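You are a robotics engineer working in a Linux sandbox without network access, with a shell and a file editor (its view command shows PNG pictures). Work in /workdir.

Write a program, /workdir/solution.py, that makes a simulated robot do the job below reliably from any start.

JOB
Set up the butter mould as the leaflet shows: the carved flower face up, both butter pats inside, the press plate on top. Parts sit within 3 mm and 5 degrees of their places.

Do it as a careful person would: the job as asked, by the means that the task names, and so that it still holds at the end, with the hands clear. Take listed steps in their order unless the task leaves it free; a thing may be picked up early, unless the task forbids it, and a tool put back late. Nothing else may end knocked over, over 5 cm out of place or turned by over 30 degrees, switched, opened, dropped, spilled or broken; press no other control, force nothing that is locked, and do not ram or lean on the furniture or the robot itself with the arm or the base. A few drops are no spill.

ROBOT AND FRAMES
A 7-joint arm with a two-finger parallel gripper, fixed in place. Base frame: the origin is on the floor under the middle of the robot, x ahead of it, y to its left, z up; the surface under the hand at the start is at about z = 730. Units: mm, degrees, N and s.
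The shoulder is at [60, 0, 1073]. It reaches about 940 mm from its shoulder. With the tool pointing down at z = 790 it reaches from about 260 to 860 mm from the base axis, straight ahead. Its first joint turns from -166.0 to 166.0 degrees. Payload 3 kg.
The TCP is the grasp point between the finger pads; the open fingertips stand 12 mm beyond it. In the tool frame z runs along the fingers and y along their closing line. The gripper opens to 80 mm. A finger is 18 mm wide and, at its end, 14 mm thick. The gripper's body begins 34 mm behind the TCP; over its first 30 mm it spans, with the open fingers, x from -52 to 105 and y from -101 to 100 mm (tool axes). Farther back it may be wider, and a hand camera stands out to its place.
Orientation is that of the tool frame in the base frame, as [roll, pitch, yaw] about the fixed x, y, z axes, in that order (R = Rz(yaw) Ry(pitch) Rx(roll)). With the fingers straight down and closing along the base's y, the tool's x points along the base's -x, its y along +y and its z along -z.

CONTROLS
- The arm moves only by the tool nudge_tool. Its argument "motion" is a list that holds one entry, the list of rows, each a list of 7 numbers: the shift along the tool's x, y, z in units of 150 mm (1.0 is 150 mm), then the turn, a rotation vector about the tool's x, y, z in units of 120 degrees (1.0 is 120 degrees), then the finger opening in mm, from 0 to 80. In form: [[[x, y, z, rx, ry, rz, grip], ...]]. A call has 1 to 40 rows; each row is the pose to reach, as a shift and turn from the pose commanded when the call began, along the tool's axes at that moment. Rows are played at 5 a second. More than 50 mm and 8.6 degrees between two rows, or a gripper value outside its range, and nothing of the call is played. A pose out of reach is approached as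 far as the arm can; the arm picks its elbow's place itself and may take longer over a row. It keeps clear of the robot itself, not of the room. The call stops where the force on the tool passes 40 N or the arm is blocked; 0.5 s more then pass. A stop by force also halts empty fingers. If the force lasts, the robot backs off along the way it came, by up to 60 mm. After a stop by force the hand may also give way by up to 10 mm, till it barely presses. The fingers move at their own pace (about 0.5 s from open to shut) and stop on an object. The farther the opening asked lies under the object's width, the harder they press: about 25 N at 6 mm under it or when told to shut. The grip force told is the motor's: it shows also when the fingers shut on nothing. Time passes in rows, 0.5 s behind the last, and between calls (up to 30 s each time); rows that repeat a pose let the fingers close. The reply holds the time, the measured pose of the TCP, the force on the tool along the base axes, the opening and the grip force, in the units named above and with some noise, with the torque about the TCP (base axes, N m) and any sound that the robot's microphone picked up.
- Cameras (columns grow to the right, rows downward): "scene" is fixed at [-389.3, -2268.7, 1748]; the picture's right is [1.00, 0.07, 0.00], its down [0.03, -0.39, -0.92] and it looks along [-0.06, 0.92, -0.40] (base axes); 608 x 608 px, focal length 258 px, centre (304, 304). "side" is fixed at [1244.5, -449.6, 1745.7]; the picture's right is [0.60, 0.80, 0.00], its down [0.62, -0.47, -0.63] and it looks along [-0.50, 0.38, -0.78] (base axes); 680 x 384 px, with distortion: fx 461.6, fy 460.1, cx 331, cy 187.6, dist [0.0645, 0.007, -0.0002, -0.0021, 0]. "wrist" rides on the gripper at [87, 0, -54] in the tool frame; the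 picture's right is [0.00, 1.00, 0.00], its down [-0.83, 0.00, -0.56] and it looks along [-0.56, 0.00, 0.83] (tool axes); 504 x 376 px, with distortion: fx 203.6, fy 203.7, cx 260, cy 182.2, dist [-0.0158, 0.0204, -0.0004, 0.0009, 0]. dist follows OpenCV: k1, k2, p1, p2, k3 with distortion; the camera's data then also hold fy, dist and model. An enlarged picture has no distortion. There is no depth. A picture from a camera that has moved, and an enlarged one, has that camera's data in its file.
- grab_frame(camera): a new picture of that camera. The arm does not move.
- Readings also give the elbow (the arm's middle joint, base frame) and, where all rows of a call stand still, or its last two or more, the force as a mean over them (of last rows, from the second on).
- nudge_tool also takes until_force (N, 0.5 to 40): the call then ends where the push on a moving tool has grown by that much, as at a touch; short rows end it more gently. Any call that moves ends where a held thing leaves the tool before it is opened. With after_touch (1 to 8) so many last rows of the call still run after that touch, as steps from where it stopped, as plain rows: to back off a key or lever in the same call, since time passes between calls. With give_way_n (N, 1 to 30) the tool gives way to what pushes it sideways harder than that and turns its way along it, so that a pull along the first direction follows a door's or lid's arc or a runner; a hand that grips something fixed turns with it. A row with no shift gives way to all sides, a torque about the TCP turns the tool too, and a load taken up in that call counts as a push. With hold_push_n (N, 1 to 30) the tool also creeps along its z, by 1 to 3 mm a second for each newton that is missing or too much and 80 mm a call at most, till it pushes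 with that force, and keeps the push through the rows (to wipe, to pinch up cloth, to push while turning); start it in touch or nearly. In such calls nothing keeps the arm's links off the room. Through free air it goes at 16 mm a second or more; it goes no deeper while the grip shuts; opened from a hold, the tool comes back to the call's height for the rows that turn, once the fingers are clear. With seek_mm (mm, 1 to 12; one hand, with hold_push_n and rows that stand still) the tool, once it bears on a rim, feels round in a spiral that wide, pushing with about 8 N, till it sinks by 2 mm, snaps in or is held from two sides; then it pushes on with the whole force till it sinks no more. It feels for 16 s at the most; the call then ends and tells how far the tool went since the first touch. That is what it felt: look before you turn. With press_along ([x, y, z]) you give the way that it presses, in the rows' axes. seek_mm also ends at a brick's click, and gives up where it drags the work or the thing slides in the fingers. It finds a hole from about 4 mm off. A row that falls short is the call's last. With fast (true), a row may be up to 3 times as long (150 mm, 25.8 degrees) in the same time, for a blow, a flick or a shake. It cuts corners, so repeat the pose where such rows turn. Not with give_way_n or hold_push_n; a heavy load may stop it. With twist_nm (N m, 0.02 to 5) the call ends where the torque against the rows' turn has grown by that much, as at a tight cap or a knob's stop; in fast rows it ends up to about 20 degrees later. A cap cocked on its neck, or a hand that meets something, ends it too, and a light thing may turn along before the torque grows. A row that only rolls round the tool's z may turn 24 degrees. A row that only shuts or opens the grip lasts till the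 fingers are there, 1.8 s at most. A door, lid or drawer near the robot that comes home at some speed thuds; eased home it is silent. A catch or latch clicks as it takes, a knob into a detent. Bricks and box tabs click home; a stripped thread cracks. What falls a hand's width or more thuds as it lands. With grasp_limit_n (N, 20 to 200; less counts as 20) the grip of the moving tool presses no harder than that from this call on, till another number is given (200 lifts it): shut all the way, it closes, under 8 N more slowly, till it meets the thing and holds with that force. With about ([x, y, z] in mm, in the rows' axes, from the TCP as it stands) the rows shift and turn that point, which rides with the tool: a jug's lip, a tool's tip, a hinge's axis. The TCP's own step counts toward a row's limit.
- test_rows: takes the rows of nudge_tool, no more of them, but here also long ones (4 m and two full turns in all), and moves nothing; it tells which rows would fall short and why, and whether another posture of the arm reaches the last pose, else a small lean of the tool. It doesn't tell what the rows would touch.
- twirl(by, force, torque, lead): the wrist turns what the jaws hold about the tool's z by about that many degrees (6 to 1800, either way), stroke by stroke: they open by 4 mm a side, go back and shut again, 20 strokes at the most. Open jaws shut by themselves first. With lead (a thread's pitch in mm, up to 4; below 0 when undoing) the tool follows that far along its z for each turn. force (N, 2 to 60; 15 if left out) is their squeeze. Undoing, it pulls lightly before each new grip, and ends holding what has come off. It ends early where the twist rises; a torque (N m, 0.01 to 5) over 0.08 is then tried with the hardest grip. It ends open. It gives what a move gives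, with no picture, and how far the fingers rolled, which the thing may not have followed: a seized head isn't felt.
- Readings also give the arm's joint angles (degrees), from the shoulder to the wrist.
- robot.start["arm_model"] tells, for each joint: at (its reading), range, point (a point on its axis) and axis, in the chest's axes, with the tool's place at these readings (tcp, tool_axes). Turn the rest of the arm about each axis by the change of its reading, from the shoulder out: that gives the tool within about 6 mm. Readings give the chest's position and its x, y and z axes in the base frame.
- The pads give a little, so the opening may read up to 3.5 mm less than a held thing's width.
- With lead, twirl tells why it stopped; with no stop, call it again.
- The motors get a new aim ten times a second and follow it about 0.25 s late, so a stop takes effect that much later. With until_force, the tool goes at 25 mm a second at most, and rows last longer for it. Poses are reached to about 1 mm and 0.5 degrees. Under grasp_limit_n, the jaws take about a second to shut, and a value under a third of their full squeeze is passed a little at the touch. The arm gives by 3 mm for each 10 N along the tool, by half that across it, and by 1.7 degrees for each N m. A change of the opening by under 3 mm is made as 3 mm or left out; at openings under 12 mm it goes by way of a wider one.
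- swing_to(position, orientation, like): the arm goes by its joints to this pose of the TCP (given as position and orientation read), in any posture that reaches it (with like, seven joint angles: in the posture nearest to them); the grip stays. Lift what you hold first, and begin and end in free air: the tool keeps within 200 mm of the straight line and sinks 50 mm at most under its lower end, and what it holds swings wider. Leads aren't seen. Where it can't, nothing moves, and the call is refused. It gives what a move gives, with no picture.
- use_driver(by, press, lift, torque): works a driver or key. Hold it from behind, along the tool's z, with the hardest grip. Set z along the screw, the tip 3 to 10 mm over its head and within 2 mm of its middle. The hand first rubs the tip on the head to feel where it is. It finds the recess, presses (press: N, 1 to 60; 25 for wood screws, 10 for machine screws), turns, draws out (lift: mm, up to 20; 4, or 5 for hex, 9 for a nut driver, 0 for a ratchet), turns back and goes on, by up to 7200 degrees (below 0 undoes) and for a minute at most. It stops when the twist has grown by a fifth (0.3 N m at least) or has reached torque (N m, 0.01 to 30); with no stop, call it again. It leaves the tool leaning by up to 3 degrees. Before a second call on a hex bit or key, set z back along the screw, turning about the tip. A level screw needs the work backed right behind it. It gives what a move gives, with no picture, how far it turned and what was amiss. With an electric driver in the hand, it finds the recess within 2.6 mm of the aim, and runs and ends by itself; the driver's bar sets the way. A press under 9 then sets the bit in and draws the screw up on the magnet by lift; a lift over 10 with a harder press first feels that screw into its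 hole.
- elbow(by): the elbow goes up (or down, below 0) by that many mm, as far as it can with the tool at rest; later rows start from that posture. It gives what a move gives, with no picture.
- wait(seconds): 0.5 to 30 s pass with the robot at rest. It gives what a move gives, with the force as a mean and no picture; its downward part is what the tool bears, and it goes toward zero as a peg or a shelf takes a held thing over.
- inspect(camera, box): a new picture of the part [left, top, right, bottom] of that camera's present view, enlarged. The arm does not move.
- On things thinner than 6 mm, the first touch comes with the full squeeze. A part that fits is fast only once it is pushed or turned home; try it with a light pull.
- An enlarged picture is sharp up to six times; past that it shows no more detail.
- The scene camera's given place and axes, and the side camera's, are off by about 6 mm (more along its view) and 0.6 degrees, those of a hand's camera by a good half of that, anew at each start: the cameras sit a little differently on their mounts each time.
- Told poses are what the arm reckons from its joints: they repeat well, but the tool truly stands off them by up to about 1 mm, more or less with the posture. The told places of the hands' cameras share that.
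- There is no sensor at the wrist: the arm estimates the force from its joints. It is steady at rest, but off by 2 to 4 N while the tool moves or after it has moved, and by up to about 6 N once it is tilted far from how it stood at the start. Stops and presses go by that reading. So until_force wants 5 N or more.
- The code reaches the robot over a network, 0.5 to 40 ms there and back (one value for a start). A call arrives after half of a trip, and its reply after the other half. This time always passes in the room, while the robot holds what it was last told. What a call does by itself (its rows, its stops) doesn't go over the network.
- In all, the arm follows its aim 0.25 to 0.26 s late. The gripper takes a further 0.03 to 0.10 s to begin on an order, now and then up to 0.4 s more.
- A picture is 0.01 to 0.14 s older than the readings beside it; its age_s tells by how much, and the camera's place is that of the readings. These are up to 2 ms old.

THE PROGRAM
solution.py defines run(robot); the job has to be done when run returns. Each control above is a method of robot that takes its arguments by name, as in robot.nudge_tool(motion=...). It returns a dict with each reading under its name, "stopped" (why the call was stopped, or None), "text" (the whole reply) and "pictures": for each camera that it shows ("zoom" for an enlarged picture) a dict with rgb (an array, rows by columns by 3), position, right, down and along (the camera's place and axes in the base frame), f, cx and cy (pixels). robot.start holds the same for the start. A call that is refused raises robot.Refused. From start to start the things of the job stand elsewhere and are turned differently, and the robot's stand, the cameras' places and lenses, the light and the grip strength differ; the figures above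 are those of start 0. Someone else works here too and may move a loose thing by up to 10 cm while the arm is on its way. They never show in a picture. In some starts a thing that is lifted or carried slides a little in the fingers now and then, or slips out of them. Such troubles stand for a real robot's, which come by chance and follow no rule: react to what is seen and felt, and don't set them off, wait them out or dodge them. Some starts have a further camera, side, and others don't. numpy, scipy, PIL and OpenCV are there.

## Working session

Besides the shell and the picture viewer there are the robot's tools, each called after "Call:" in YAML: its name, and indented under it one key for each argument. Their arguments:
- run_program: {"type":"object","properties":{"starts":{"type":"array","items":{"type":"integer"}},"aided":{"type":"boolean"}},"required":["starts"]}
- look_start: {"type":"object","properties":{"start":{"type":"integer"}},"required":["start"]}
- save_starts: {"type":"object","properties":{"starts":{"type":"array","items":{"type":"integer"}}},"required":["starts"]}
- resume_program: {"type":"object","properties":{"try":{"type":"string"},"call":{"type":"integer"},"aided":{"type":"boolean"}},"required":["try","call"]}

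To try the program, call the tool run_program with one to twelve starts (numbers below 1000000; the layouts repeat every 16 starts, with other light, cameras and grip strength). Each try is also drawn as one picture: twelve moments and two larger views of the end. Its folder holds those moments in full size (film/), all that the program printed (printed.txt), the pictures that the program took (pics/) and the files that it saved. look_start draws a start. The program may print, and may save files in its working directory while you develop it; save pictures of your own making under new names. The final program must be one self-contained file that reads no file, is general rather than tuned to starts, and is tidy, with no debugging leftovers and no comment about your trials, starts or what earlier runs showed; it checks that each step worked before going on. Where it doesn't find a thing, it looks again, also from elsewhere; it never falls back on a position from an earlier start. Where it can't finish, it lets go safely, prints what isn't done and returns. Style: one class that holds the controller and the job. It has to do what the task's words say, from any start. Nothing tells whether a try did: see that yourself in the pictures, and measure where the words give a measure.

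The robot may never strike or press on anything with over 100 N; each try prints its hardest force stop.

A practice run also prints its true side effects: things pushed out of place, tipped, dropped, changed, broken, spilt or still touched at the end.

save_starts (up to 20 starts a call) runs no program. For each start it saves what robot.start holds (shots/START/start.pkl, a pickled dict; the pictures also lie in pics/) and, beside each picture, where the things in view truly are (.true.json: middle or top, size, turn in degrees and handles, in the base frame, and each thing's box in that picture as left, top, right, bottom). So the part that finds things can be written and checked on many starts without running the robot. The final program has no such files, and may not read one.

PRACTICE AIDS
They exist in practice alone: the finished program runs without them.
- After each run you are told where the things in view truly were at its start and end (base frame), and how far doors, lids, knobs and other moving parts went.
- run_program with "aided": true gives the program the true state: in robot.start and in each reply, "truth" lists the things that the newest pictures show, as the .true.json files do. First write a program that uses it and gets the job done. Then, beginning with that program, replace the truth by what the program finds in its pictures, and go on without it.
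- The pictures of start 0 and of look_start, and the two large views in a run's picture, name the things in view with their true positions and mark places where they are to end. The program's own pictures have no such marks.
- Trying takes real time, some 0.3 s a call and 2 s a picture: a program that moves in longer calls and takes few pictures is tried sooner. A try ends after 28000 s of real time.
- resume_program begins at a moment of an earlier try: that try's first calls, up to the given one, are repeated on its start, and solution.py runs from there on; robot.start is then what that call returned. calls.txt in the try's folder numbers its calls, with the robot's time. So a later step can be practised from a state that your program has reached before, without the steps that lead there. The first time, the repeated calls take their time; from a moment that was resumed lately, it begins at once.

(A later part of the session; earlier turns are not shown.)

```bash
cd /workdir && cat src/fit.py
```

```text
# ---------------------------------------------------------------- the hand

def hand_boxes(gap, lens):
    """The hand in the tool frame, for a finger opening and the camera's place."""
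    half = gap / 2
    boxes = [box(-18, 18, -101, 101, -46, -34), box(-23, 23, -101, 101, -75, -46),
             box(-33, 33, -101, 101, -112, -75), box(-55, 55, -70, 70, -260, -112),
             box(-52, -30, -16, 16, -82, -46), box(23, 80, -6, 6, -102, -68)]
    for s in BOTH:
        boxes += [box(-9, 9, s * half, s * (half + 14), -7, 12),
                  box(-10, 10, s * (half + 6), s * (half + 19), -15, -7),
                  box(-11, 11, s * (half + 10), s * (half + 25), -34, -15)]
    return np.array([*boxes, box(-13, 21, -13, 13, -30, 6) + lens])


# ---------------------------------------------------------------- fitting shapes to pictures

def project(view, points):
    seen = carry(inverse(view.camera), points)
    return view.centre + view.f * seen[..., :2] / np.maximum(seen[..., 2:], 1.0)


def sample(image, pixels):
    """The image's values at a 2-D array of pixels; zero outside the picture."""
    pixels = pixels.astype(np.float32)
    return cv2.remap(image, pixels[..., 0], pixels[..., 1], cv2.INTER_LINEAR)


def values_at(view, image, points):
    """An image's values at points that its view shows."""
    columns, rows = np.rint(project(view, points)).astype(int).T
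    return image[rows, columns]


def likeness(tints, colour):
    """How well each tint fits a colour, from 0 to 1."""
    red, blue, least, most = colour
    light = tints[..., 2] - np.clip(tints[..., 2], least, most)
    width = 0.08 + 0.08 * abs(red)
    return np.exp(-0.5 * (((tints[..., 0] - red) / width) ** 2 + ((tints[..., 1] - blue) / 0.09) ** 2
                          + (light / 0.08) ** 2))


def visible(view, points, bodies):
    """Tells which points the view shows, given the bodies that may hide them."""
    pixels = project(view, points)
    shown = ((pixels > 6) & (pixels < np.array(view.image.shape[1::-1]) - 7)).all(1)
    for body in [*bodies, view.hand]:
        back = inverse(body.pose)
        eye, hidden = carry(back, view.camera[:3, 3]), np.flatnonzero(shown)
        for boxes in (body.shape.bounds[None], body.shape.boxes):
            if len(hidden):
                enter, leave = ray_spans(eye, carry(back, points[hidden]) - eye, boxes)
                hidden = hidden[((enter < leave) & (enter < 1) & (leave > 0)).any(1)]
        shown[hidden] = False
    return shown


def outline(view, shape, place, frame, bodies):
    """The edges of a shape that a view shows.

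    For each edge point: its pixel, the outward normal there, how far it moves along that normal
    for a step of the shape in the given frame, the pixels per mm, and how much it counts.
    """
    corner, along, face1, face2 = shape.edges.transpose(1, 0, 2)
    outward = unit(face1 + face2)
    core = corner - shape.bevel * (face1 + face2)
    sight = unit(carry(inverse(place), view.camera[:3, 3]) - core)
    facing = np.array([(sight * face1).sum(1), (sight * face2).sum(1)])
    rim = facing.min(0) < 0.05
    grazing = unit(np.cross(along, sight))
    grazing *= np.sign((grazing * outward).sum(1))[:, None]
    points = carry(place, core + shape.bevel * np.where(rim[:, None], grazing, outward))
    keep = (facing.max(0) > 0.08) & (np.abs((sight * along).sum(1)) < 0.97) & (rim | (shape.bevel < 2))
    keep[keep] = visible(view, carry(place, (corner + 0.5 * outward)[keep]),
                         [*bodies, Record(shape=shape, pose=place)])
    points, to_camera = points[keep], view.camera[:3, :3]
    seen = carry(inverse(view.camera), points)
    along = along[keep] @ place[:3, :3].T @ to_camera
    tangent = unit(along[:, :2] - seen[:, :2] / seen[:, 2:] * along[:, 2:])
    normal = np.c_[-tangent[:, 1], tangent[:, 0]]
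    scale = view.f / seen[:, 2]
    pull = np.c_[normal, -(normal * seen[:, :2]).sum(1) / seen[:, 2]] @ to_camera.T * scale[:, None]
    sign = np.where((pull @ place[:3, :3] * outward[keep]).sum(1) < 0, -1.0, 1.0)[:, None]
    pull = sign * pull @ frame[:3, :3]
    slope = np.c_[pull, np.radians(np.cross(carry(inverse(frame), points), pull))]
    lit = ((np.array([face1, face2]) @ place[2, :3] > 0.6) & (facing > 0.08)).any(0)
    return Record(view=view, pixels=project(view, points), normal=sign * normal, slope=slope, scale=scale,
                  weight=np.select([lit & rim, lit, rim], [1.0, 0.7, 0.5], 0.25)[keep])


def outlines(views, shape, place, frame, bodies):
    lines = [outline(view, shape, place, frame, bodies) for view in views]
    return [line for line in lines if len(line.pixels) > 2]


def edge_strength(line, reach):
    """The colour step at each whole-pixel offset up to reach along an outline's normals, and its peaks."""
    offsets = np.arange(-reach - 1, reach + 2.0)[None, :, None] * line.normal[:, None]
    aside = line.normal[:, None, ::-1] * [-1, 1]
    limit = np.array(line.view.image.shape[1::-1]) - 1
    colours = sum(sample(line.view.image, np.clip(line.pixels[:, None] + offsets + k * aside, 0, limit))
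                  for k in (-2, 0, 2)) / 3
    level = gaussian_filter1d(colours, 6, axis=1)[:, 1:-1] + 20
    strength = np.linalg.norm((colours[:, 2:] - colours[:, :-2]) / level, axis=-1) / 2
    peak = strength >= maximum_filter1d(strength, 3, axis=1)
    peak[:, [0, -1]] = False
    return strength, peak * strength ** 2 / (strength ** 2 + 0.02 ** 2)


def search(views, shape, place, frame, spread, bodies, rounds=(3000, 1200, 600, 600, 400, 400)):
    """Tries many steps of the given spread; returns the pose whose edges meet the most, and its score."""
    random = np.random.default_rng(0)
    lines = outlines(views, shape, place, frame, bodies)
    if not lines:
        return place, 0.0
    slope = np.vstack([line.slope for line in lines]).astype(np.float32)
    scale = np.median(np.concatenate([line.scale for line in lines]))
    weight = np.concatenate([line.weight for line in lines])
    reach = int(np.clip(3 * np.linalg.norm(slope * spread, axis=1).max(), 6, 90))
    peaks = np.vstack([edge_strength(line, reach)[1] for line in lines])
    peaks = np.pad(peaks - 0.5 * gaussian_filter1d(peaks, 4 * scale, axis=1), ((0, 0), (1, 1)))
    mean, cover = np.zeros(6), np.diag(np.square(spread))
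    for count in rounds:
        width = np.sqrt(np.median((slope @ cover * slope).sum(1)))
        blur = max(0.3 * width, 0.4 * scale, 1.0)
        field = np.minimum(gaussian_filter1d(peaks, blur, axis=1) * blur * 2.5, 1.0)
        steps = random.multivariate_normal(mean, cover, count)
        index = np.clip(np.rint(steps.astype(np.float32) @ slope.T).astype(int) + reach + 1, 0, 2 * reach + 2)
        met = field[np.arange(len(slope)), index] @ weight / (weight.sum() + 4)
        score = met - 0.004 * ((steps / spread) ** 2).sum(1)
        best = steps[np.argsort(-score)[:25]]
        mean, cover = best[:8].mean(0), np.cov(best.T) + 0.1 * cover
    return frame @ from_step(best[0]) @ inverse(frame) @ place, score.max()


def refine(views, shape, place, expected, frame, spread, bodies):
    """Draws the shape onto the nearest edges, held to the expected pose by the given spread.

    Returns a body, with the share of its outline that lies on edges, the mean distance that is left
    to them and the fit's information matrix.
    """
    support, error, points, information = 0.0, 1.0, 0, np.zeros((6, 6))
    hold = 1 / np.square(spread)
    for window in (1.5, 1.0, 0.7, 0.6):
        information, pull, hits = np.zeros((6, 6)), np.zeros(6), []
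        for line in outlines(views, shape, place, frame, bodies):
            width = np.maximum(window * line.scale, 1.2)
            reach = int(2 * width.max() + 2)
            strength, peaks = edge_strength(line, reach)
            offsets = np.arange(-reach, reach + 1)
            choice = peaks * np.sqrt(strength) * np.exp(-0.5 * (offsets / width[:, None]) ** 2)
            rows, at = np.arange(len(choice)), choice.argmax(1).clip(1, 2 * reach - 1)
            before, here, after = (strength[rows, at + k] for k in (-1, 0, 1))
            curve = np.minimum(2 * (before + after - 2 * here), -1e-6)
            offset = offsets[at] + np.clip((before - after) / curve, -0.5, 0.5)
            weight = line.weight * peaks[rows, at] / (1 + (offset / width) ** 2) ** 2 / (0.36 * (1 + line.scale ** 2))
            information += line.slope.T @ (line.slope * weight[:, None])
            pull += line.slope.T @ (weight * offset)
            hits.append([peaks[rows, at] * (np.abs(offset) < 1.3 * width), line.weight,
                         np.minimum(np.abs(offset) / line.scale, 1), line.weight * line.scale * peaks[rows, at] + 1e-9])
        if not hits:
            break
        hit, counts, miss, sharpness = np.hstack(hits)
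        support, error, points = np.average(hit, weights=counts), np.average(miss, weights=sharpness), len(hit)
        strayed = to_step(inverse(frame) @ place @ inverse(expected) @ frame)
        step = np.linalg.solve(information + np.diag(hold), pull - hold * strayed)
        place = frame @ from_step(step) @ inverse(frame) @ place
    return Record(shape=shape, pose=place, support=support, error=error, points=points, information=information)


def fit(views, shape, expected, spread, bodies, frame=None):
    """Finds a shape near its expected pose. The spread tells how far off that may be, along and
    about the axes of the frame, which is the shape's own at its middle if none is given."""
    frame = expected @ pose(shape.middle) if frame is None else frame
    spread = np.array(spread, float)
    place = search(views, shape, expected, frame, spread, bodies)[0]
    if spread.max() > 3:
        place = search(views, shape, place, frame, np.minimum(spread, np.maximum(spread / 4, 1)), bodies)[0]
    return refine(views, shape, place, expected, frame, spread, bodies)


def calibrate(views, sole):
    """The camera's true place on its mount and the sole's pose, from views of the sole from all round."""
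    fits = [fit([view], SOLE, sole, (6, 6, 4, 0.5, 0.5, 1.5), [], sole) for view in views]
    fits = [(view, refine([view], SOLE, found.pose, found.pose, sole, (10, 10, 10, 3, 3, 3), []))
            for view, found in zip(views, fits) if found.support > 0.5]
    if len(fits) < 4:
        return None
    wobble = np.diag(np.square([0.3, 0.3, 0.3, 0.05, 0.05, 0.05]))
    weights = [np.linalg.cholesky(np.linalg.inv(4 * np.linalg.inv(found.information + 1e-3 * np.eye(6)) + wobble)).T
               for _, found in fits]

    def misfit(steps):
        mount, back = from_step(steps[:6]), inverse(sole @ from_step(steps[6:]))
        errors = [weight @ to_step(back @ view.told @ mount @ inverse(view.camera) @ found.pose)
                  for weight, (view, found) in zip(weights, fits)]
        height = sole[2, 3] + steps[8] - TABLE_HEIGHT - BOARD_THICKNESS
        return np.concatenate([*errors, steps[:6] / [4, 4, 4, 0.4, 0.4, 0.4], steps[9:11] / 0.05, [height / 2]])

    steps = least_squares(misfit, np.zeros(12), loss="soft_l1", f_scale=2).x
    return from_step(steps[:6]), sole @ from_step(steps[6:])


# ---------------------------------------------------------------- finding things

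def find_work_board(view):
    """The best match for the blue work board in a view, and the share of it that matches."""
    cell, level = 5.0, TABLE_HEIGHT + BOARD_THICKNESS
    line = np.arange(-1200, 1200, cell)
    pixels = project(view, lattice(line, line, [level])).reshape(len(line), -1, 2)
    tint = view.tints[..., 1] - view.tints[..., 0]
    fingers = carry(view.hand.pose, lattice([11], (-60, -56, 56, 60), range(-32, -16, 2)))
    blue = np.clip((tint - np.median(values_at(view, tint, fingers)) - 0.12) / 0.15, 0, 1).astype(np.float32)
    blue, other = sample(blue, pixels), sample(1 - blue, pixels)
    near = np.arange(-420, 421, cell)
    best = (-np.inf, None)
    for yaw in range(0, 180, 3):
        x, y, _ = np.abs(carry(turn("z", -yaw), lattice(near, near, [0]))).T.reshape(3, len(near), -1)
        kernel = np.select([(x < 125) & (y < 65), (x < 380) & (y < 140), (x < 405) & (y < 175)], [-0.5, 1, -0.6])
        score = (cv2.filter2D(blue, -1, kernel, borderType=cv2.BORDER_CONSTANT)
                 - 0.3 * cv2.filter2D(other, -1, kernel.clip(0), borderType=cv2.BORDER_CONSTANT))
        if score.max() > best[0]:
            middle = line[list(np.unravel_index(score.argmax(), score.shape))]
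            facing_away = abs(wrap(yaw + 90 - heading(middle))) < 90
            best = score.max(), shift(*middle, level) @ turn("z", yaw if facing_away else yaw - 180)
    return best[1], best[0] * cell ** 2 / (760 * 280)


def camera_pose(picture):
    axes = Rotation.from_matrix(np.array([picture["right"], picture["down"], picture["along"]]).T)
    return pose(picture["position"], axes.as_matrix())


def upward_tints(views, body, bodies):
    """The colours of a body's upward faces, for each view that shows them."""
    shape = body.shape
    points = shape.skin + 0.3 * shape.normals
    within = inside(shape.skin - 4 * shape.normals, shape.boxes + [[0.5], [-0.5]])
    points = carry(body.pose, points[within & (shape.normals @ body.pose[2, :3] > 0.6)])
    tints = [values_at(view, view.tints, points[visible(view, points, [*bodies, body])]) for view in views]
    return [some for some in tints if len(some) > 3]


def shows_carving(views, body, bodies):
    """Whether the flower shows on the side of a plate that carries it, and not on the other; None if neither is seen."""
    verdicts = []
    for view, (height, outward) in product(views, ((14.3, 1), (-0.3, -1))):
        points = carry(body.pose, lattice(range(-20, 21, 2), range(-20, 21, 2), [height]))
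        shown = visible(view, points, [*bodies, body])
        if shown.mean() > 0.5 and outward * unit(view.camera[:3, 3] - points[0]) @ body.pose[:3, 2] > 0.35:
            light = values_at(view, view.tints[..., 2], points[shown])
            verdicts.append(((light < np.percentile(light, 70) - 0.25).mean() > 0.08) == (outward > 0))
    return np.mean(verdicts) >= 0.5 if verdicts else None


def shows_knob(views, place, bodies):
    points = carry(place, lattice((-7, 0, 7), (-7, 0, 7), (KNOB_HEIGHT - 4, KNOB_HEIGHT + 4)))
    tints = np.vstack([values_at(view, view.tints, points[visible(view, points, bodies)]) for view in views])
    return len(tints) > 0 and likeness(tints, COLOURS["knob"]).mean() > 0.25


def looks_like(kind, views, body, bodies):
    """How well the colours at a body's place fit a kind of part, from 0 to 1."""
    if kind == "press" and not shows_knob(views, body.pose, bodies):
        return 0.0
    if kind == "flower":
        face_up = max((body.pose @ turned for turned in own_turns(kind, NEARLY_SAME[kind])), key=lambda place: place[2, 2])
        if shows_carving(views, body, bodies) is np.False_ or face_up[2, 2] > 0.9 and shows_knob(views, face_up, bodies):
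            return 0.0
    return max((likeness(some, COLOURS[kind]).mean() for some in upward_tints(views, body, bodies)), default=0.0)


def sightings(kind, views, board, bodies):
    """The places on and round the work board where a kind's colour shows, the likeliest first."""
    cell, size = 6.0, np.ptp(SHAPES[kind].bounds, axis=0).max()
    xs, ys, zs = np.arange(-540, 600, cell), np.arange(-380, 230, cell), (6, 24, 42, 76, 108)
    points = carry(board, lattice(xs, ys, zs))
    match, count = np.ones(len(points)), np.zeros(len(points), int)
    for view in views:
        like = likeness(view.tints, COLOURS[kind])
        if kind in PALE_WOOD:
            scale = view.f / (view.camera[2, 3] - board[2, 3])
            wide, narrow = (np.ones([int(length * scale)] * 2, np.uint8) for length in (100, 36))
            standing_out = cv2.morphologyEx(view.tints[..., 2], cv2.MORPH_TOPHAT, wide)
            like *= np.clip(standing_out / 0.1 - 1.4, 0, 1)
            like = cv2.morphologyEx(like, cv2.MORPH_CLOSE, narrow)
        shown = visible(view, points, bodies)
        match[shown] = np.minimum(match[shown], values_at(view, like, points[shown]))
        count += shown & (unit(view.camera[:3, 3] - points)[:, 2] > 0.65)
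    match = (match * np.array([0, 0.3, 1])[count.clip(0, 2)]).reshape(len(xs), len(ys), -1).max(2)
    density = cv2.GaussianBlur(match, (0, 0), 0.3 * size / cell) - 0.6 * cv2.GaussianBlur(match, (0, 0), size / cell)
    plan, places = lattice(xs, ys), []
    while len(places) < 5 and density.max() > 0.02:
        places.append(plan[density.argmax()])
        density[(np.linalg.norm(plan - places[-1], axis=1) < 0.5 * size).reshape(density.shape)] = 0
    return [carry(board, [x, y, 0]) for x, y in places]


def shortlist(views, shape, guesses, spread, bodies):
    """The few poses, searched for round many guessed ones, whose outlines meet the most edges."""
    for keep in (5 + len(guesses) // 15, 3):
        tried = [search(views, shape, guess, pose(carry(guess, shape.middle)), np.array(spread, float), bodies,
                        (1200, 400, 300, 200)) for guess in guesses]
        guesses = [place for place, _ in sorted(tried, key=lambda trial: -trial[1])[:keep]]
    return guesses


def best_fit(kind, views, guesses, spread, bodies):
    """The best fit of a part near some poses or their near likenesses; None if none looks like the part."""
    shape, found = SHAPES[kind], []
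    for guess, turned in product(guesses, own_turns(kind, NEARLY_SAME.get(kind, []))):
        body = fit(views, shape, guess @ turned, spread, bodies, pose(carry(guess, shape.middle)))
        body.colour = looks_like(kind, views, body, bodies)
        body.score = body.support + 0.3 * body.colour - 0.3 * body.error
        taken = any(np.linalg.norm(middle_of(body) - middle_of(other)) < 9 for other in bodies if hasattr(other, "kind"))
        if body.support > 0.6 and body.points > 30 and body.colour > 0.4 and not taken:
            found.append(body)
    return max(found, key=lambda body: body.score, default=None)


def identify(kind, views, guesses, spread, bodies):
    """Fits a part from the most promising of many guessed poses."""
    return best_fit(kind, views, shortlist(views, SHAPES[kind], guesses, spread, bodies), np.minimum(spread, 3), bodies)


def find_shifted(views, shape, place, bodies):
    """The best fit of a large thing that may have been slid from its place."""
    steps = lattice(range(-120, 121, 30), range(-120, 121, 30), range(-30, 31, 15))
    guesses = [place @ shift(x, y) @ turn("z", yaw) for x, y, yaw in steps if np.hypot(x, y) < 130]
    fits = [fit(views, shape, guess, (4, 4, 1, 0.2, 0.2, 2), bodies)
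            for guess in shortlist(views, shape, guesses, (14, 14, 1, 0.2, 0.2, 6), bodies)]
    return max(fits, key=lambda found: found.support * min(found.points, 100))
```

```bash
cd /workdir && cat src/plan.py
```

```text
# ---------------------------------------------------------------- the arm's reach

DOWN = np.diag([-1.0, 1.0, -1.0])
FLANGE, WRIST_OFFSET, FULL_STRETCH, ROLL_RANGE = 207.0, 88.0, 711.0, (-200.0, 114.0)


def posture(tools, shoulder):
    """For tool poses: coordinates to move by, the last joint's angle and the arm's stretch.

    The coordinates are the position, the tilt, and a yaw that never jumps within the joint's range.
    """
    axis = tools[..., :3, 2]
    tilt = unit(np.cross(-UP, axis)) * np.degrees(np.arccos(np.clip(-axis[..., 2:], -1, 1)))
    hub = tools[..., :3, 3] - FLANGE * axis - shoulder
    front = Rotation.from_rotvec(-tilt, degrees=True).apply(-tools[..., :3, 0])
    roll = wrap(heading(hub) - heading(front) + 45) - 45
    wrist = hub - WRIST_OFFSET * unit(hub - (hub * axis).sum(-1, keepdims=True) * axis)
    coordinates = np.concatenate([tools[..., :3, 3], tilt, (heading(hub) - roll)[..., None]], -1)
    return Record(coordinates=coordinates, roll=roll, stretch=np.linalg.norm(wrist, axis=-1))


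def strain(tools, shoulder):
    """A cost that grows near the arm's limits and is infinite past them."""
    arm = posture(tools, shoulder)
    spare_roll = np.minimum(arm.roll - ROLL_RANGE[0], ROLL_RANGE[1] - arm.roll)
    spare_reach = FULL_STRETCH - arm.stretch
    cost = np.maximum(1 - spare_roll / 30, 0) + 1.5 * np.maximum(1 - spare_reach / 15, 0)
    return np.where((spare_roll < 0) | (spare_reach < 0) | (arm.stretch < 230), np.inf, cost)


def route(start, end, shoulder, stride):
    """Poses from one to another, at most a stride and a few degrees apart."""
    first, last = (posture(tool, shoulder).coordinates for tool in (start, end))
    way = last - first
    angle = np.linalg.norm(way[3:6]) + abs(way[6])
    count = int(np.ceil(max(np.linalg.norm(way[:3]) / stride, angle / min(stride / 4, 8), 1)))
    return [from_step(at[:6]) @ turn("z", at[6]) @ pose(rotation=DOWN) for at in np.linspace(first, last, count + 1)[1:]]


# ---------------------------------------------------------------- free space

MAP_CORNER, MAP_SIZE = np.array([-700, -520]), (1400, 1000)


def height_map(board, bodies):
    """The height of the highest thing over each square mm on and round the work board."""
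    heights = np.full(MAP_SIZE, -BOARD_THICKNESS, np.float32)
    for body in bodies:
        corners = carry(inverse(board), corners_of(body))[:, :2] - MAP_CORNER
        low, high = (np.clip(np.rint(end), 0, MAP_SIZE).astype(int) for end in (corners.min(0), corners.max(0) + 1))
        to_body, above = inverse(body.pose) @ board, 500
        starts = carry(to_body, lattice(*map(np.arange, low + MAP_CORNER, high + MAP_CORNER), [above]))
        enter, leave = ray_spans(starts.astype(np.float32), -to_body[:3, 2].astype(np.float32),
                                 body.shape.boxes.astype(np.float32))
        patch = heights[low[0]:high[0], low[1]:high[1]]
        np.maximum(patch, np.where(enter < leave, above - enter, -np.inf).max(1).reshape(patch.shape), out=patch)
    return Record(board=board, heights=heights)


def widened(ground, margin):
    """A height map in which everything is wider by a margin."""
    disc = cv2.getStructuringElement(cv2.MORPH_ELLIPSE if margin < 10 else cv2.MORPH_RECT, (2 * margin + 1,) * 2)
    return Record(board=ground.board, heights=cv2.dilate(ground.heights, disc))


def headroom(ground, frames, points):
    """For each frame, the least height over the ground of the points that ride with it."""
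    frames = (inverse(ground.board) @ frames).astype(np.float32)
    placed = frames[..., :3, :3] @ points.T.astype(np.float32) + frames[..., :3, 3:]
    x, y = (np.clip(np.rint(placed[..., k, :]) - MAP_CORNER[k], 0, MAP_SIZE[k] - 1).astype(int) for k in (0, 1))
    return (placed[..., 2, :] - ground.heights[x, y]).min(-1)


@lru_cache(maxsize=100)
def hand_points(gap, lens):
    """Points on the hand's outside, closer together on its lower end."""
    boxes = hand_boxes(gap, lens)
    fine, coarse = surface(boxes, 9)[0], surface(boxes, 25)[0]
    return np.vstack([fine[fine[:, 2] > -60], coarse[coarse[:, 2] <= -60]])


def free_spots(ground, radius, near, shoulder):
    """Some level, empty places of a radius on the work board or before it, the handiest first."""
    places = lattice(range(-330, 400, 30), range(-250, 60, 20))
    x, y = (places - MAP_CORNER).astype(int).T
    patches = [ground.heights[i - radius:i + radius, j - radius:j + radius] for i, j in zip(x, y)]
    places = carry(ground.board, np.c_[places, ground.heights[x, y]])
    costs = np.linalg.norm(places - near, axis=1) + 3 * np.abs(np.linalg.norm((places - shoulder)[:, :2], axis=1) - 510)
    spots = []
    for at in np.argsort(costs):
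        if len(spots) < 5 and np.ptp(patches[at]) < 1 and all(np.linalg.norm(places[at] - spot) > 90 for spot in spots):
            spots.append(places[at])
    return spots


# ---------------------------------------------------------------- grips

# The ways to hold each part: the closing line, the width there, and the middle of that width.
HOLDS = {
    "flower": [(Y, 54, 0), (Z, 14, 7)],
    "side": [(Y, 12, 0), (Z, 76, 38)],
    "end": [(X, 10, 0), (Y, 65, 0), (Z, 66, 33)],
    "clamp": [(X, 16, 0), (Y, 12, 47), (Y, 12, -47), (Z, 28, 38)],
    "pat": [(Y, 50, 0), (X, 49, 0), (Z, 42, 21)],
    "press": [(turn("z", angle)[:3, 0], 30, 0) for angle in range(0, 180, 30)],
}
PAD = lattice(np.linspace(-7.5, 7.5, 6), [0], np.linspace(-5, 10.5, 9))


@lru_cache(maxsize=None)
def grips_for(kind, hold, up):
    """Tool poses in a part's frame for one of its holds, coming from about the given side, and their costs."""
    shape, (closing, width, middle), up = SHAPES[kind], HOLDS[kind][hold], np.array(up)
    across, top = np.cross(closing, up), (shape.bounds @ up).max()
    if kind == "press":
        places = np.array([(KNOB_HEIGHT - 1) * Z])
    else:
        sideways = np.arange(0, np.ptp(shape.bounds @ across) / 2 - 4, 7)
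        places = middle * closing + shape.middle @ across * across + lattice(
            np.r_[-sideways[:0:-1], sideways], top + np.r_[3:-12:-1.5, -12:-38:-5]) @ [across, up]
    pitches = np.arange(-60, 61, 7.5)
    turns = Rotation.from_rotvec(pitches[:, None] * closing, degrees=True).as_matrix()
    grips = np.tile(np.eye(4), (len(places), len(pitches), 2, 1, 1))
    grips[..., :3, :3] = turns[:, None] @ [np.c_[-s * across, s * closing, -up] for s in BOTH]
    grips[..., :3, 3] = places[:, None, None]
    grips = grips.reshape(-1, 4, 4)
    if kind == "press":
        return grips, np.zeros(len(grips))
    pads = (grips[:, :3, :3] @ PAD.T + grips[:, :3, 3:]).transpose(0, 2, 1)
    core = shape.bounds + np.array([[1], [-1]]) * min(shape.bevel, 3) * (1 - np.abs(closing))
    faces = [pads + s * (width / 2 - 0.5) * closing for s in BOTH]
    cover = np.min([(inside(face, shape.boxes) & inside(face, core[None])).mean(1) for face in faces], axis=0)
    cost = 4 * (1 - cover) + np.abs(top - grips[:, :3, 3] @ up - 14) / 40
    return grips[cover > 0.27], cost[cover > 0.27]


def effort(tools, middle, shoulder):
    """The cost of tool poses for holding a part with the given middle: the arm's strain, the tilt and the lever."""
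    tilt = np.degrees(np.arccos(np.clip(-tools[..., 2, 2], -1, 1)))
    lever = np.linalg.norm((tools[..., :3, 3] - middle)[..., :2], axis=-1)
    arm = np.maximum(strain(tools, shoulder), strain(shift(z=70) @ tools, shoulder))
    return np.where(tilt > 62, np.inf, arm + np.abs(posture(tools, shoulder).roll) / 300
                    + tilt / 36 + (tilt / 70) ** 2 + lever / 50)


def with_margins(ground):
    return widened(ground, 2), widened(ground, 7)


def room_for(tools, grounds, gaps, lens):
    """For each tool pose the best of some finger openings, widest first, and a cost for want of room."""
    costs = []
    for gap, price in zip(gaps, (0, 0.3, 1.2)):
        hand = hand_points(gap, lens)
        costs.append(np.where(headroom(grounds[0], tools, hand) > 1.2, price, np.inf)
                     + (headroom(grounds[1], tools, hand[hand[:, 2] < -10]) < 5))
    return np.array(gaps)[np.argmin(costs, axis=0)], np.min(costs, axis=0)


def best_placing(shape, grips, costs, width, targets, grounds, shoulder, lens):
    """The cheapest pair of one of some grips and one of some poses to set a part down in."""
    best = Record(cost=np.inf)
    for target in targets:
        totals = costs + effort(target @ grips, carry(target, shape.middle), shoulder)
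        some = np.flatnonzero(totals < best.cost)
        if len(some):
            gaps, extra = room_for(target @ grips[some], grounds, np.minimum([width + 12, width + 7], 80), lens)
            at = (totals[some] + extra).argmin()
            if totals[some[at]] + extra[at] < best.cost:
                best = Record(cost=totals[some[at]] + extra[at], choice=some[at], target=target, release=gaps[at])
    return best


def plan_transfer(part, targets, before, after, shoulder, lens):
    """The best way to take a part from where it is to one of some target poses; None if there is none.

    Before and after are the height maps with and without the part. A board in a rack may be made to lean.
    """
    best, before, after = Record(cost=np.inf), with_margins(before), with_margins(after)
    up = upward_axis(part.pose)
    for (hold, (closing, width, _)), lean in product(enumerate(HOLDS[part.kind]), (0, 3, -3, 5, -5, 7, -7)):
        fitting = [target for target in targets if abs(closing @ target[2, :3]) < 0.5]
        if abs(closing @ part.pose[2, :3]) > 0.6 or not fitting or abs(lean) > (best.cost if part.racked else 0):
            continue
        sides = {tuple(side) for side in (up, *map(upward_axis, fitting)) if side @ up > -0.5}
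        grips, costs = map(np.concatenate, zip(*(grips_for(part.kind, hold, side) for side in sides)))
        tools = part.pose @ from_step(np.r_[0, 0, 0, lean * np.cross(closing, up)]) @ grips
        costs = costs + abs(lean) + effort(tools, middle_of(part), shoulder)
        order = np.argsort(costs)
        for batch in np.array_split(order, len(order) // 300 + 1):
            if not costs[batch[0]] < best.cost:
                break
            gaps, extra = room_for(tools[batch], before, np.minimum(width + 2.4 * abs(lean) + np.r_[24, 14, 8], 80), lens)
            plan = best_placing(part.shape, grips[batch], costs[batch] + extra, width, fitting, after, shoulder, lens)
            if plan.cost < best.cost:
                best, at = plan, batch[plan.choice]
                best.grip, best.tool, best.width, best.opening = grips[at], tools[at], width, gaps[plan.choice]
    return best if np.isfinite(best.cost) else None


def plan_slide(part, ground, shoulder, lens, target=None):
    """How to slide a low part with the fingertips on its top: to a target, or else to where the hand has
    room to grip it. The ground is the height map without the part. None if there is no way."""
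    up, sizes = upward_axis(part.pose), np.ptp(part.shape.bounds, axis=0)
    height, (narrow, long) = sizes @ np.abs(up), np.sort(sizes[up == 0])
    if height > narrow + 2 or part.kind == "press":
        return None
    along, centre = np.eye(3)[(sizes * (up == 0)).argmax()], pose(middle_of(part))
    opening = np.clip(long - 56, 0, 70)
    tools = np.array([part.pose @ pose(part.shape.middle + (height / 2 + 12) * up,
                                       np.c_[-s * np.cross(along, up), s * along, -up]) for s in BOTH])
    if target is None:
        steps = lattice(range(-240, 241, 20), range(-240, 241, 20), [0], [0], [0], range(-60, 61, 30))
        steps = steps[np.argsort(np.linalg.norm(steps, axis=1))]
        ends = centre @ np.array([from_step(step) for step in steps]) @ inverse(centre)
        gripping = ends @ shift(z=-min(height - 3, 12)) @ tools[0] @ turn("z", 90)
        roomy = headroom(widened(ground, 14), gripping, hand_points(80, lens)) > 0
        steps = steps[roomy & (posture(gripping, shoulder).stretch < FULL_STRETCH - 20)]
    else:
        steps = to_step(inverse(centre) @ target @ inverse(part.pose) @ centre)[None] * [1, 1, 0, 0, 0, 1]
    skin, hand, grounds = carry(part.pose, part.shape.skin), hand_points(opening, lens), with_margins(ground)
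    for step, tool in product(steps, tools):
        count = int(max(np.linalg.norm(step[:2]) / 8, abs(step[5]) / 4)) + 1
        moves = centre @ np.array([from_step(step * share) for share in np.linspace(0, 1, count + 1)]) @ inverse(centre)
        if target is None and headroom(grounds[0], moves[2:], skin).min(initial=0) < -4:
            continue
        if headroom(grounds[target is None], moves @ tool, hand).min() > 2 and np.isfinite(strain(moves @ tool, shoulder)).all():
            return Record(way=moves @ tool, opening=opening, target=moves[-1] @ part.pose)
    return None
```

```bash
cd /workdir && sed -n 1,420p src/job.py
```

```text
# ---------------------------------------------------------------- the job

# The leaflet's steps, each with its seats in the mould's frame.
STEPS = {
    "flower": [shift(z=30)],
    "side": [shift(0, 34, 20) @ turn("z", 180), shift(0, -34, 20)],
    "end": [shift(59.5 * s, 0, 30) for s in BOTH],
    "clamp": [shift(84 * s, 0, 60) for s in BOTH],
    "pat": [shift(26.5 * s, 0, 44) for s in BOTH],
    "press": [shift(z=86)],
}
NAMES = {"flower": "flower plate", "side": "side board", "end": "end board", "clamp": "clamp",
         "pat": "butter pat", "press": "press plate"}
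HIDDEN_BY = {"flower": "side", "pat": "press"}
TOLERANCE = (3.0, 5.0)

# How each part finds its way in: the sway along and across the mould, then stations of (offset
# across, height over the seat, tilt). A tilted part enters with one end, which then guides the other.
ENTRIES = {
    "flower": ((1.2, 1.2), [(0, 9, 0), (0, 3, 0)]),
    "side": ((1.5, 1.2), [(-2.5, 16, 0), (0, 12.5, 0), (0, 6, 0)]),
    "end": ((1.5, 0), [(-1.5, 73, -6), (-1.5, 66, -6), (1.2, 65, -6), (1.2, 60, -2), (0, 57, 0)]),
    "clamp": ((1.5, 0), [(1, 42, -5), (1, 24, -5), (-1, 23, -5), (-1, 18, 0), (0, 15, 0), (0, 8, 0)]),
    "pat": ((0, 0), [(0, 57, 0), (0, 48, 0)]),
    "press": ((1.5, 1.2), [(0, 14, 0), (0, 6, 0)]),
}
PAT_FALL = 26.0
RACK_SLOTS = {"side": [shift(-255, y, 2) for y in (27, 83)], "end": [shift(x, -75, 2) for x in (-262, -318)]}

# The ways in which a fallen part may lie, and the stance on end by which it can be brought upright.
FALLEN = [turn("x", 0), turn("x", 90), turn("x", -90), turn("x", 180), turn("y", 90), turn("x", 113)]
HALF_WAY = {"flower": "y", "side": "y", "clamp": "x"}
TOUCH, PATIENCE = 7.0, 14


def way_in(kind, attempt):
    """A part's poses in its seat's frame from above the rim to just inside; they vary with the attempt."""
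    sway, stations = (np.array(values, float) for values in ENTRIES[kind])
    if attempt % 2 and stations[:, 2].any():
        stations *= (-1, 1, -1)
    star = np.array([(0, 0), (1, 1), (0, 0), (-1, -1), (0, 0), (1, -1), (0, 0), (-1, 1)]) * sway * min(1 + attempt / 4, 1.8)
    heights = np.arange(stations[0, 1], stations[-1, 1], -0.25 if sway.any() else -5)
    offsets, tilts = (np.interp(-heights, -stations[:, 1], stations[:, column]) for column in (0, 2))
    way = [shift(*star[row % 8]) @ shift(0, y, z) @ turn("x", tilt) for row, (y, z, tilt) in enumerate(zip(offsets, heights, tilts))]
    return [*way, shift(z=stations[-1, 1])]


class ButterMould:
    """Holds what is known of the work place, moves the arm and does the job.

    A step that goes wrong raises RuntimeError; the job then takes stock and goes on from what it sees.
    """

    def __init__(self, robot):
        self.robot, start = robot, robot.start
        self.read(start)
        self.aim, self.opening = self.tool, 80.0
        picture = start["pictures"]["wrist"]
        self.optics = Record(f=picture["f"], centre=np.array([picture["cx"], picture["cy"]]),
                             size=np.array(picture["rgb"].shape[1::-1]))
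        self.mount, self.mount_error = inverse(self.tool) @ camera_pose(picture), np.eye(4)
        self.lens = tuple(self.mount[:3, 3])
        self.shoulder = start["chest position"] + start["arm_model"]["point"][0] @ np.array(start["chest axes"])
        self.sole_tint = np.zeros(3, np.float32)
        self.board = self.leaflet = self.sole = self.held = self.grip = self.width = None
        self.parts = []

    # ------------------------------------------------------------ moving

    def read(self, reply):
        self.tool = pose(reply["position"], Rotation.from_euler("xyz", reply["orientation"], degrees=True).as_matrix())
        self.gap, self.swivel = reply["finger_gap"], reply["joint angles"][2]

    def play(self, path, **limits):
        """Plays a short path in one call. Returns whether a touch ended it."""
        rows = [[*(to_step(inverse(self.aim) @ at) / ([150] * 3 + [120] * 3)).tolist(), float(self.opening)]
                for at in path]
        reply = self.robot.nudge_tool(motion=[rows + rows[-1:]], **limits)
        self.read(reply)
        distance, angle = apart(path[-1], self.tool)
        trust = 1 if reply["stopped"] or distance > 2.5 or angle > 1.5 else 0.3
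        self.aim = path[-1] @ from_step(trust * to_step(inverse(path[-1]) @ self.tool))
        if self.held and ("left the tool" in str(reply["stopped"]) or self.gap < self.opening + 1):
            part, self.held = self.held, None
            self.lose(part, "slipped out of the fingers")
        if reply["stopped"] and "until_force" not in limits:
            raise RuntimeError(f"the arm was stopped: {reply['stopped']}")
        if not reply["stopped"] and "hold_push_n" not in limits and (distance > 6 or angle > 3):
            raise RuntimeError("the arm fell short of a pose")
        return bool(reply["stopped"])

    def move(self, *targets, stride=35.0, **limits):
        """Goes straight from pose to pose. Returns whether a touch ended the way."""
        path = []
        for start, end in zip([self.aim, *targets], targets):
            path += route(start, end, self.shoulder, stride)
        return any(self.play(path[at:at + 20], **limits) for at in range(0, len(path), 20))

    def feel(self, *targets, force=TOUCH):
        """Moves slowly until a touch. Returns whether there was one."""
        return self.move(*targets, stride=6, until_force=force)

    def rise(self, height, stride=6):
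        self.move(shift(z=height) @ self.aim, stride=stride)

    def set_opening(self, opening):
        self.opening = opening
        self.play([self.aim] * 4)

    def cross(self, target):
        """Goes over everything in the way to a pose, or to a safe height above it."""
        points = hand_points(round(max(self.gap, self.opening)), self.lens)
        if self.held:
            points = np.vstack([points, carry(self.grip, self.held.shape.skin)])
        way = np.array([self.aim, *route(self.aim, target, self.shoulder, 12)])
        ground = widened(self.ground(self.held), 20)
        np.maximum(ground.heights, 54, out=ground.heights)
        safe = (way[:, 2, 3] - headroom(ground, way, points)).max() + (18 if self.held else 30)
        start, end = (shift(z=max(safe - at[2, 3], 0)) @ at for at in (self.aim, target))
        self.move(start, end, stride=25 if self.held else 40)
        if abs(self.swivel) > 20:
            self.read(self.robot.elbow(by=150))

    def travel(self, target):
        """Goes over everything in the way, and slowly down to a pose."""
        self.cross(target)
        if self.aim[2, 3] > target[2, 3] + 1.5 and self.feel(target):
            raise RuntimeError("something was in the way")

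    # ------------------------------------------------------------ what is known

    def bodies(self, *left_out):
        """Everything known to stand on the table."""
        known = [self.board, self.leaflet, self.sole, *self.parts]
        return [body for body in known if body and not any(body is other for other in left_out)]

    def ground(self, *left_out):
        return height_map(self.board.pose, self.bodies(*left_out))

    def seated(self, *kinds):
        return [part for part in self.parts if part.seat is not None and part.kind in kinds]

    def loose(self, *kinds):
        return [part for part in self.parts if part.seat is None and part.kind in kinds]

    def open_seats(self, kind):
        return [seat for seat in range(len(STEPS[kind])) if all(part.seat != seat for part in self.seated(kind))]

    def lacking(self):
        return [kind for kind, seats in STEPS.items() if sum(part.kind == kind for part in self.parts) < len(seats)]

    def forget(self, part):
        self.parts = [other for other in self.parts if other is not part]

    def lose(self, part, how):
        self.forget(part)
        raise RuntimeError(f"the {NAMES[part.kind]} {how}")

    def seat_pose(self, part, seat):
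        """A seat's pose, turned the way that is nearest to how a part lies."""
        places = [self.sole.pose @ STEPS[part.kind][seat] @ turned for turned in alike(part.kind)]
        return min(places, key=lambda place: apart(place, part.pose)[1])

    def misfit(self, part, seat):
        """How far a part is from a seat, in mm and degrees."""
        middle = pose(part.shape.middle)
        return apart(self.seat_pose(part, seat) @ middle, part.pose @ middle)

    def note_seat(self, part):
        """Counts a part as seated if it lies within the tolerance of a seat that is open to it."""
        part.seat = None
        for seat in self.open_seats(part.kind):
            if (self.misfit(part, seat) <= TOLERANCE).all():
                part.seat, part.pose = seat, self.seat_pose(part, seat)

    # ------------------------------------------------------------ seeing

    def view_of(self, picture):
        """A wrist picture made ready for fitting."""
        rgb, told = picture["rgb"].astype(np.float32), camera_pose(picture)
        red, green, blue = np.log(cv2.GaussianBlur(rgb, (0, 0), 1.2) + 4).transpose(2, 0, 1)
        hand = hand_boxes(self.gap, self.lens)[:-1] + [[-1.0], [1.0]]
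        return Record(told=told, camera=told @ self.mount_error, f=picture["f"],
                      centre=np.array([picture["cx"], picture["cy"]]) - 0.5, image=cv2.GaussianBlur(rgb, (0, 0), 0.9),
                      tints=np.dstack([red - green, blue - green, green]) - self.sole_tint,
                      hand=Record(pose=self.tool, shape=Record(boxes=hand, bounds=bounds_of(hand))))

    def look(self, *bodies, points=()):
        """A view from where the hand is, enlarged to hold just the given bodies and points."""
        points, size = [*points, *(corner for body in bodies for corner in corners_of(body))], self.optics.size
        middle, half = size / 2, size / 2
        if points:
            self.optics.camera = self.tool @ self.mount @ self.mount_error
            pixels = np.clip(project(self.optics, points), 0, size)
            half = size / 2 * np.clip(((np.ptp(pixels, axis=0) + 40) / size).max(), 0.25, 1)
            middle = np.clip((pixels.min(0) + pixels.max(0)) / 2, half, size - half)
        frame = np.rint(np.r_[middle - half, middle + half]).astype(int).tolist()
        return self.view_of(self.robot.inspect(camera="wrist", box=frame)["pictures"]["zoom"])

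    def face(self, point, roll, distance, slant, pitch=0):
        """Brings the camera to look at a point, from a side given by the last joint's angle."""
        yaw = turn("z", heading(point - self.shoulder) - roll)
        sight = carry(yaw @ turn("y", -slant), -UP)
        tool = pose(point - distance * sight) @ yaw @ pose(rotation=DOWN) @ turn("y", pitch) @ inverse(pose(self.lens))
        ground, points = widened(self.ground(), 25), hand_points(80, self.lens)
        np.maximum(ground.heights, 80, out=ground.heights)
        for _ in range(60):
            stretch = posture(tool, self.shoulder).stretch
            if not 260 < stretch < FULL_STRETCH - 25:
                tool = pose(np.sign(400 - stretch) * 10 * unit((tool[:3, 3] - self.shoulder) * [1, 1, 0])) @ tool
            elif headroom(ground, tool, points) < 30:
                tool = shift(z=10) @ tool
        self.opening = 80.0
        self.cross(tool)
        self.move(tool)

    def find_mould(self):
        """Finds the work board and the sole, and with the sole the camera's true place on the hand."""
        for bearing in (None, 0, 45, -45, 0):
            if bearing is None:
                view = self.view_of(self.robot.start["pictures"]["wrist"])
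            else:
                height = TABLE_HEIGHT + 380
                self.move(shift(z=height - self.aim[2, 3]) @ self.aim, turn("z", bearing) @ pose((400, 0, height), DOWN))
                view = self.look()
            board, match = find_work_board(view)
            if match < 0.08:
                continue
            self.board = Record(shape=WORK_BOARD, pose=board)
            self.leaflet = Record(shape=LEAFLET_ZONE, pose=board @ LEAFLET_PLACE)
            self.face(board[:3, 3], 0, 400, 25)
            views = [self.look()]
            board = find_work_board(views[0])[0]
            sole = fit(views, SOLE, board @ shift(y=-10), (15, 15, 3, 0.5, 0.5, 3), [])
            if sole.support < 0.6:
                sole = find_shifted(views, SOLE, board, [])
            if sole.support < 0.6:
                continue
            for roll, slant, pitch in ((0, 45, -20), (80, 50, -25), (70, 10, 15), (-90, 50, -25), (-90, 0, 25), (-175, 15, 0)):
                self.face(carry(sole.pose, 30 * UP), roll, 260, slant, pitch)
                views.append(self.look(sole))
            result = calibrate(views[1:], sole.pose)
            if result:
                self.mount_error, sole.pose = result
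                for view in views:
                    view.camera = view.told @ self.mount_error
                board = shift(z=sole.pose[2, 3] - board[2, 3]) @ board
                self.sole, self.board = sole, fit(views, WORK_BOARD, board, (8, 8, 0.05, 0.01, 0.01, 2), [sole])
                self.sole_tint = np.median(np.vstack(upward_tints(views, sole, [])), axis=0)
                return views
        raise RuntimeError("the mould's sole was not found")

    def find_leaflet(self, views):
        """Narrows the room kept for the leaflet to where it stands, if the views show that."""
        guesses = [self.board.pose @ shift(x) for x in range(-80, 121, 40)]
        fits = [fit(views, LEAFLET, guess @ LEAFLET_PLACE, (15, 8, 0.5, 0.3, 0.3, 2), self.bodies(self.leaflet),
                    guess @ pose(LEAFLET_PLACE[:3, 3])) for guess in guesses]
        found = max(fits, key=lambda found: found.support)
        if found.support > 0.75 and found.points > 100:
            self.leaflet = found

    def see_mould(self, views, far=False):
        """Follows the sole, and all that sits on it, to where the views show it. Returns whether they do."""
        mould, back = [self.sole, *self.seated(*STEPS)], inverse(self.sole.pose)
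        shape = joined([body.shape for body in mould], [back @ body.pose for body in mould])
        others = self.bodies(*mould)
        for spread in ((1, 1, 0.5, 0.1, 0.1, 0.4), (6, 6, 0.5, 0.1, 0.1, 3)):
            found = fit(views, shape, self.sole.pose, spread, others, self.sole.pose)
            if found.support > 0.7:
                break
        if far and found.support < 0.65:
            found = find_shifted(views, shape, self.sole.pose, others)
        if found.support < 0.6:
            return False
        for body in mould:
            body.pose = found.pose @ back @ body.pose
        return True

    def level(self, part, views):
        """Lays a part's pose flat on what it stands on, if the views agree with that."""
        lean = np.cross(part.pose[:3, :3] @ upward_axis(part.pose), UP)
        frame = pose(middle_of(part))
        flat = frame @ from_step(np.r_[0, 0, 0, np.degrees(lean)]) @ inverse(frame) @ part.pose
        foot = corners_of(Record(shape=part.shape, pose=flat))[:, 2].min() - self.board.pose[2, 3]
        lack = min((height - foot for height in ((2,) if part.racked else (-BOARD_THICKNESS, 0, 30, 44))), key=abs)
        if np.linalg.norm(lean) < 0.08 and abs(lack) < 4:
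            found = fit(views, part.shape, shift(z=lack) @ flat, (2, 2, 0.3, 0.2, 0.2, 2), self.bodies(part), frame)
            if found.support > part.support - 0.1:
                part.pose = found.pose

    def confirm(self, part, views, spread):
        """Fits a known part anew. Returns whether it is still there, or None if the views don't show it."""
        others = self.bodies(part)
        found = fit(views, part.shape, part.pose, spread, others, pose(middle_of(part)))
        if found.points < 20:
            return None
        if found.support < 0.6 or looks_like(part.kind, views, found, others) < 0.25:
            return False
        part.pose, part.support = found.pose, found.support
        return True

    def discover(self, kind, views, fallen):
        """Looks in the views for one more part of a kind, also a fallen one. Returns whether it found one."""
        bodies, board, shape = self.bodies(), self.board.pose, SHAPES[kind]
        slots = [board @ slot for slot in RACK_SLOTS.get(kind, [])]
        slots = [slot for slot in slots if all(apart(slot, part.pose)[0] > 20 for part in self.parts)]
        finds = [identify(kind, views, slots, (5, 5, 1, 1.5, 1.5, 2), bodies) if slots else None]
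        if fallen and not finds[0]:
            seats = [self.sole.pose @ STEPS[kind][seat] for seat in self.open_seats(kind)]
            finds.append(identify(kind, views, seats, (6, 6, 6, 6, 6, 6), bodies))
        ground = widened(self.ground(), 8)
        for place in [] if finds[0] else sightings(kind, views, board, bodies):
            if any(found and found.score > 1.05 for found in finds):
                break
            close = sorted(views, key=lambda view: -unit(view.camera[:3, 3] - place)[2])[:4]
            support = round(float(max(-headroom(ground, pose(place), np.zeros((1, 3))), 0)))
            guesses = [resting(shape, turn("z", yaw) @ lying, place + (height - 2) * UP) for yaw, lying, height
                       in product(range(0, 360 if fallen else 180, 15), FALLEN if fallen else FALLEN[:1], {0, support})]
            finds.append(identify(kind, close, guesses, (9, 9, 5, 6, 6, 6) if fallen else (9, 9, 4, 4, 4, 6), bodies))
        found = max(filter(None, finds), key=lambda found: found.score, default=None)
        if found:
            found.kind, found.racked, found.seat = kind, found is finds[0], None
            if found.racked:
                found.pose = max((found.pose @ turned for turned in own_turns(kind, NEARLY_SAME[kind])),
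                                 key=lambda place: round(abs(place[2, 2])))
            self.parts.append(found)
            self.level(found, views)
            self.note_seat(found)
        return found is not None

    def survey(self, near=None):
        """Looks round the work board until every part is accounted for, first near a point, else all over it."""
        views, board = [], self.board.pose
        zones = [carry(board, lattice((-270, 0, 270), [y], [25])) for y in (-35, -240)]
        if near is not None:
            zones = [sorted(row, key=lambda at: np.linalg.norm(at - near)) for row in zones]
        for count, middle in enumerate([*zones[0], *zones[1]], 1):
            for roll in (70, -15, -110):
                self.face(middle, roll, 350, 20)
                views.append(self.look(points=middle + lattice((-200, 200), (-200, 200), [0]) @ board[:3, :3].T))
            for part in self.loose(*STEPS):
                if np.linalg.norm(middle_of(part) - middle) < 260 and self.confirm(part, views[-3:], (3, 3, 2, 2, 2, 3)) is False:
                    self.forget(part)
            if near is None and count < 3:
                continue
            for fallen in (True,) if near is not None else (False, True):
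                for kind in ("side", "end", "pat", "clamp", "flower", "press"):
                    while kind in self.lacking() and self.discover(kind, views, fallen):
                        pass
            if not self.lacking():
                break
        return views

    def check_mould(self):
        """Looks at the mould from three sides; a part seen out of its place no longer counts as seated."""
        for distance in (270, 380):
            views = []
            for roll in (60, -20, -120):
                self.face(carry(self.sole.pose, 60 * UP), roll, distance, 22)
                views.append(self.look(self.sole, *self.seated(*STEPS)) if distance < 300 else self.look())
            if self.see_mould(views, far=distance > 300):
                break
        else:
            raise RuntimeError("the mould was not found")
        for part in self.seated(*STEPS):
            if not self.seated(HIDDEN_BY.get(part.kind)):
                self.check_part(part, views)

    def check_part(self, part, views):
        """Measures a part that was put in its seat, and notes whether it sits there."""
        place, others = part.pose, self.bodies(part)
        there = self.confirm(part, views, (2, 2, 1.5, 2, 2, 2))
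        if there is False or there and part.support < 0.75:
            found = identify(part.kind, views, [place], (6, 6, 6, 7, 7, 6), others)
            if found and (not there or found.support > part.support + 0.05):
                part.pose, part.support = found.pose, found.support
            elif not there:
                self.forget(part)
        self.note_seat(part)

    def see_grip(self, view):
        """Measures how the held part lies in the hand."""
        part, others = self.held, self.bodies(self.held)
        free = 1.5 if part.kind == "press" else 0.4
        fits = [fit([view], part.shape, self.tool @ self.grip, (slide, 0.6, slide, free, pitch, free), others, self.tool)
                for slide, pitch in ((1.2, 1.2), (6, 10))]
        found = fits[1] if fits[1].support > fits[0].support + 0.05 else fits[0]
        if found.support < 0.5:
            raise RuntimeError(f"the {NAMES[part.kind]} could not be made out in the hand")
        part.pose, self.grip = found.pose, inverse(self.tool) @ found.pose

    def true_seat(self, kind, seat, view):
        """A seat's pose, fitted to the side boards where a view shows them."""
        nominal = self.sole.pose @ STEPS[kind][seat]
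        if kind in ("flower", "side"):
            return nominal
        along = [STEPS[kind][seat][0, 3]] if kind in ("end", "clamp") else [-59.5, 59.5]
        meant, seen = [], []
        for board in self.seated("side"):
            found = fit([view], board.shape, board.pose, (0.7, 0.7, 0.3, 0.5, 0.1, 0.3), self.bodies(board))
            if found.points > 60 and found.support < 0.45:
                raise RuntimeError("a side board is out of place")
            points = [(x * STEPS["side"][board.seat][0, 0], 0, 76) for x in along]
            meant += list(carry(board.pose, points))
            seen += list(carry(found.pose, points))
        meant, seen = (np.array(points)[:, :2] @ [1, 1j] for points in (meant, seen))
        angle = np.angle(np.vdot(meant - meant.mean(), seen - seen.mean()), deg=True)
        return (shift(seen.mean().real, seen.mean().imag) @ turn("z", angle)
                @ shift(-meant.mean().real, -meant.mean().imag) @ nominal)

    def see_work(self, seat):
        """Measures the held part and its seat in one picture. Returns the seat's pose, or None if the mould has gone."""
        self.held.pose = self.tool @ self.grip
        view = self.look(self.held, self.sole)
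        self.see_grip(view)
        return self.true_seat(self.held.kind, seat, view) if self.see_mould([view]) else None

    def seek_mould(self):
        """Looks for the mould from higher up, with a part in the hand."""
```

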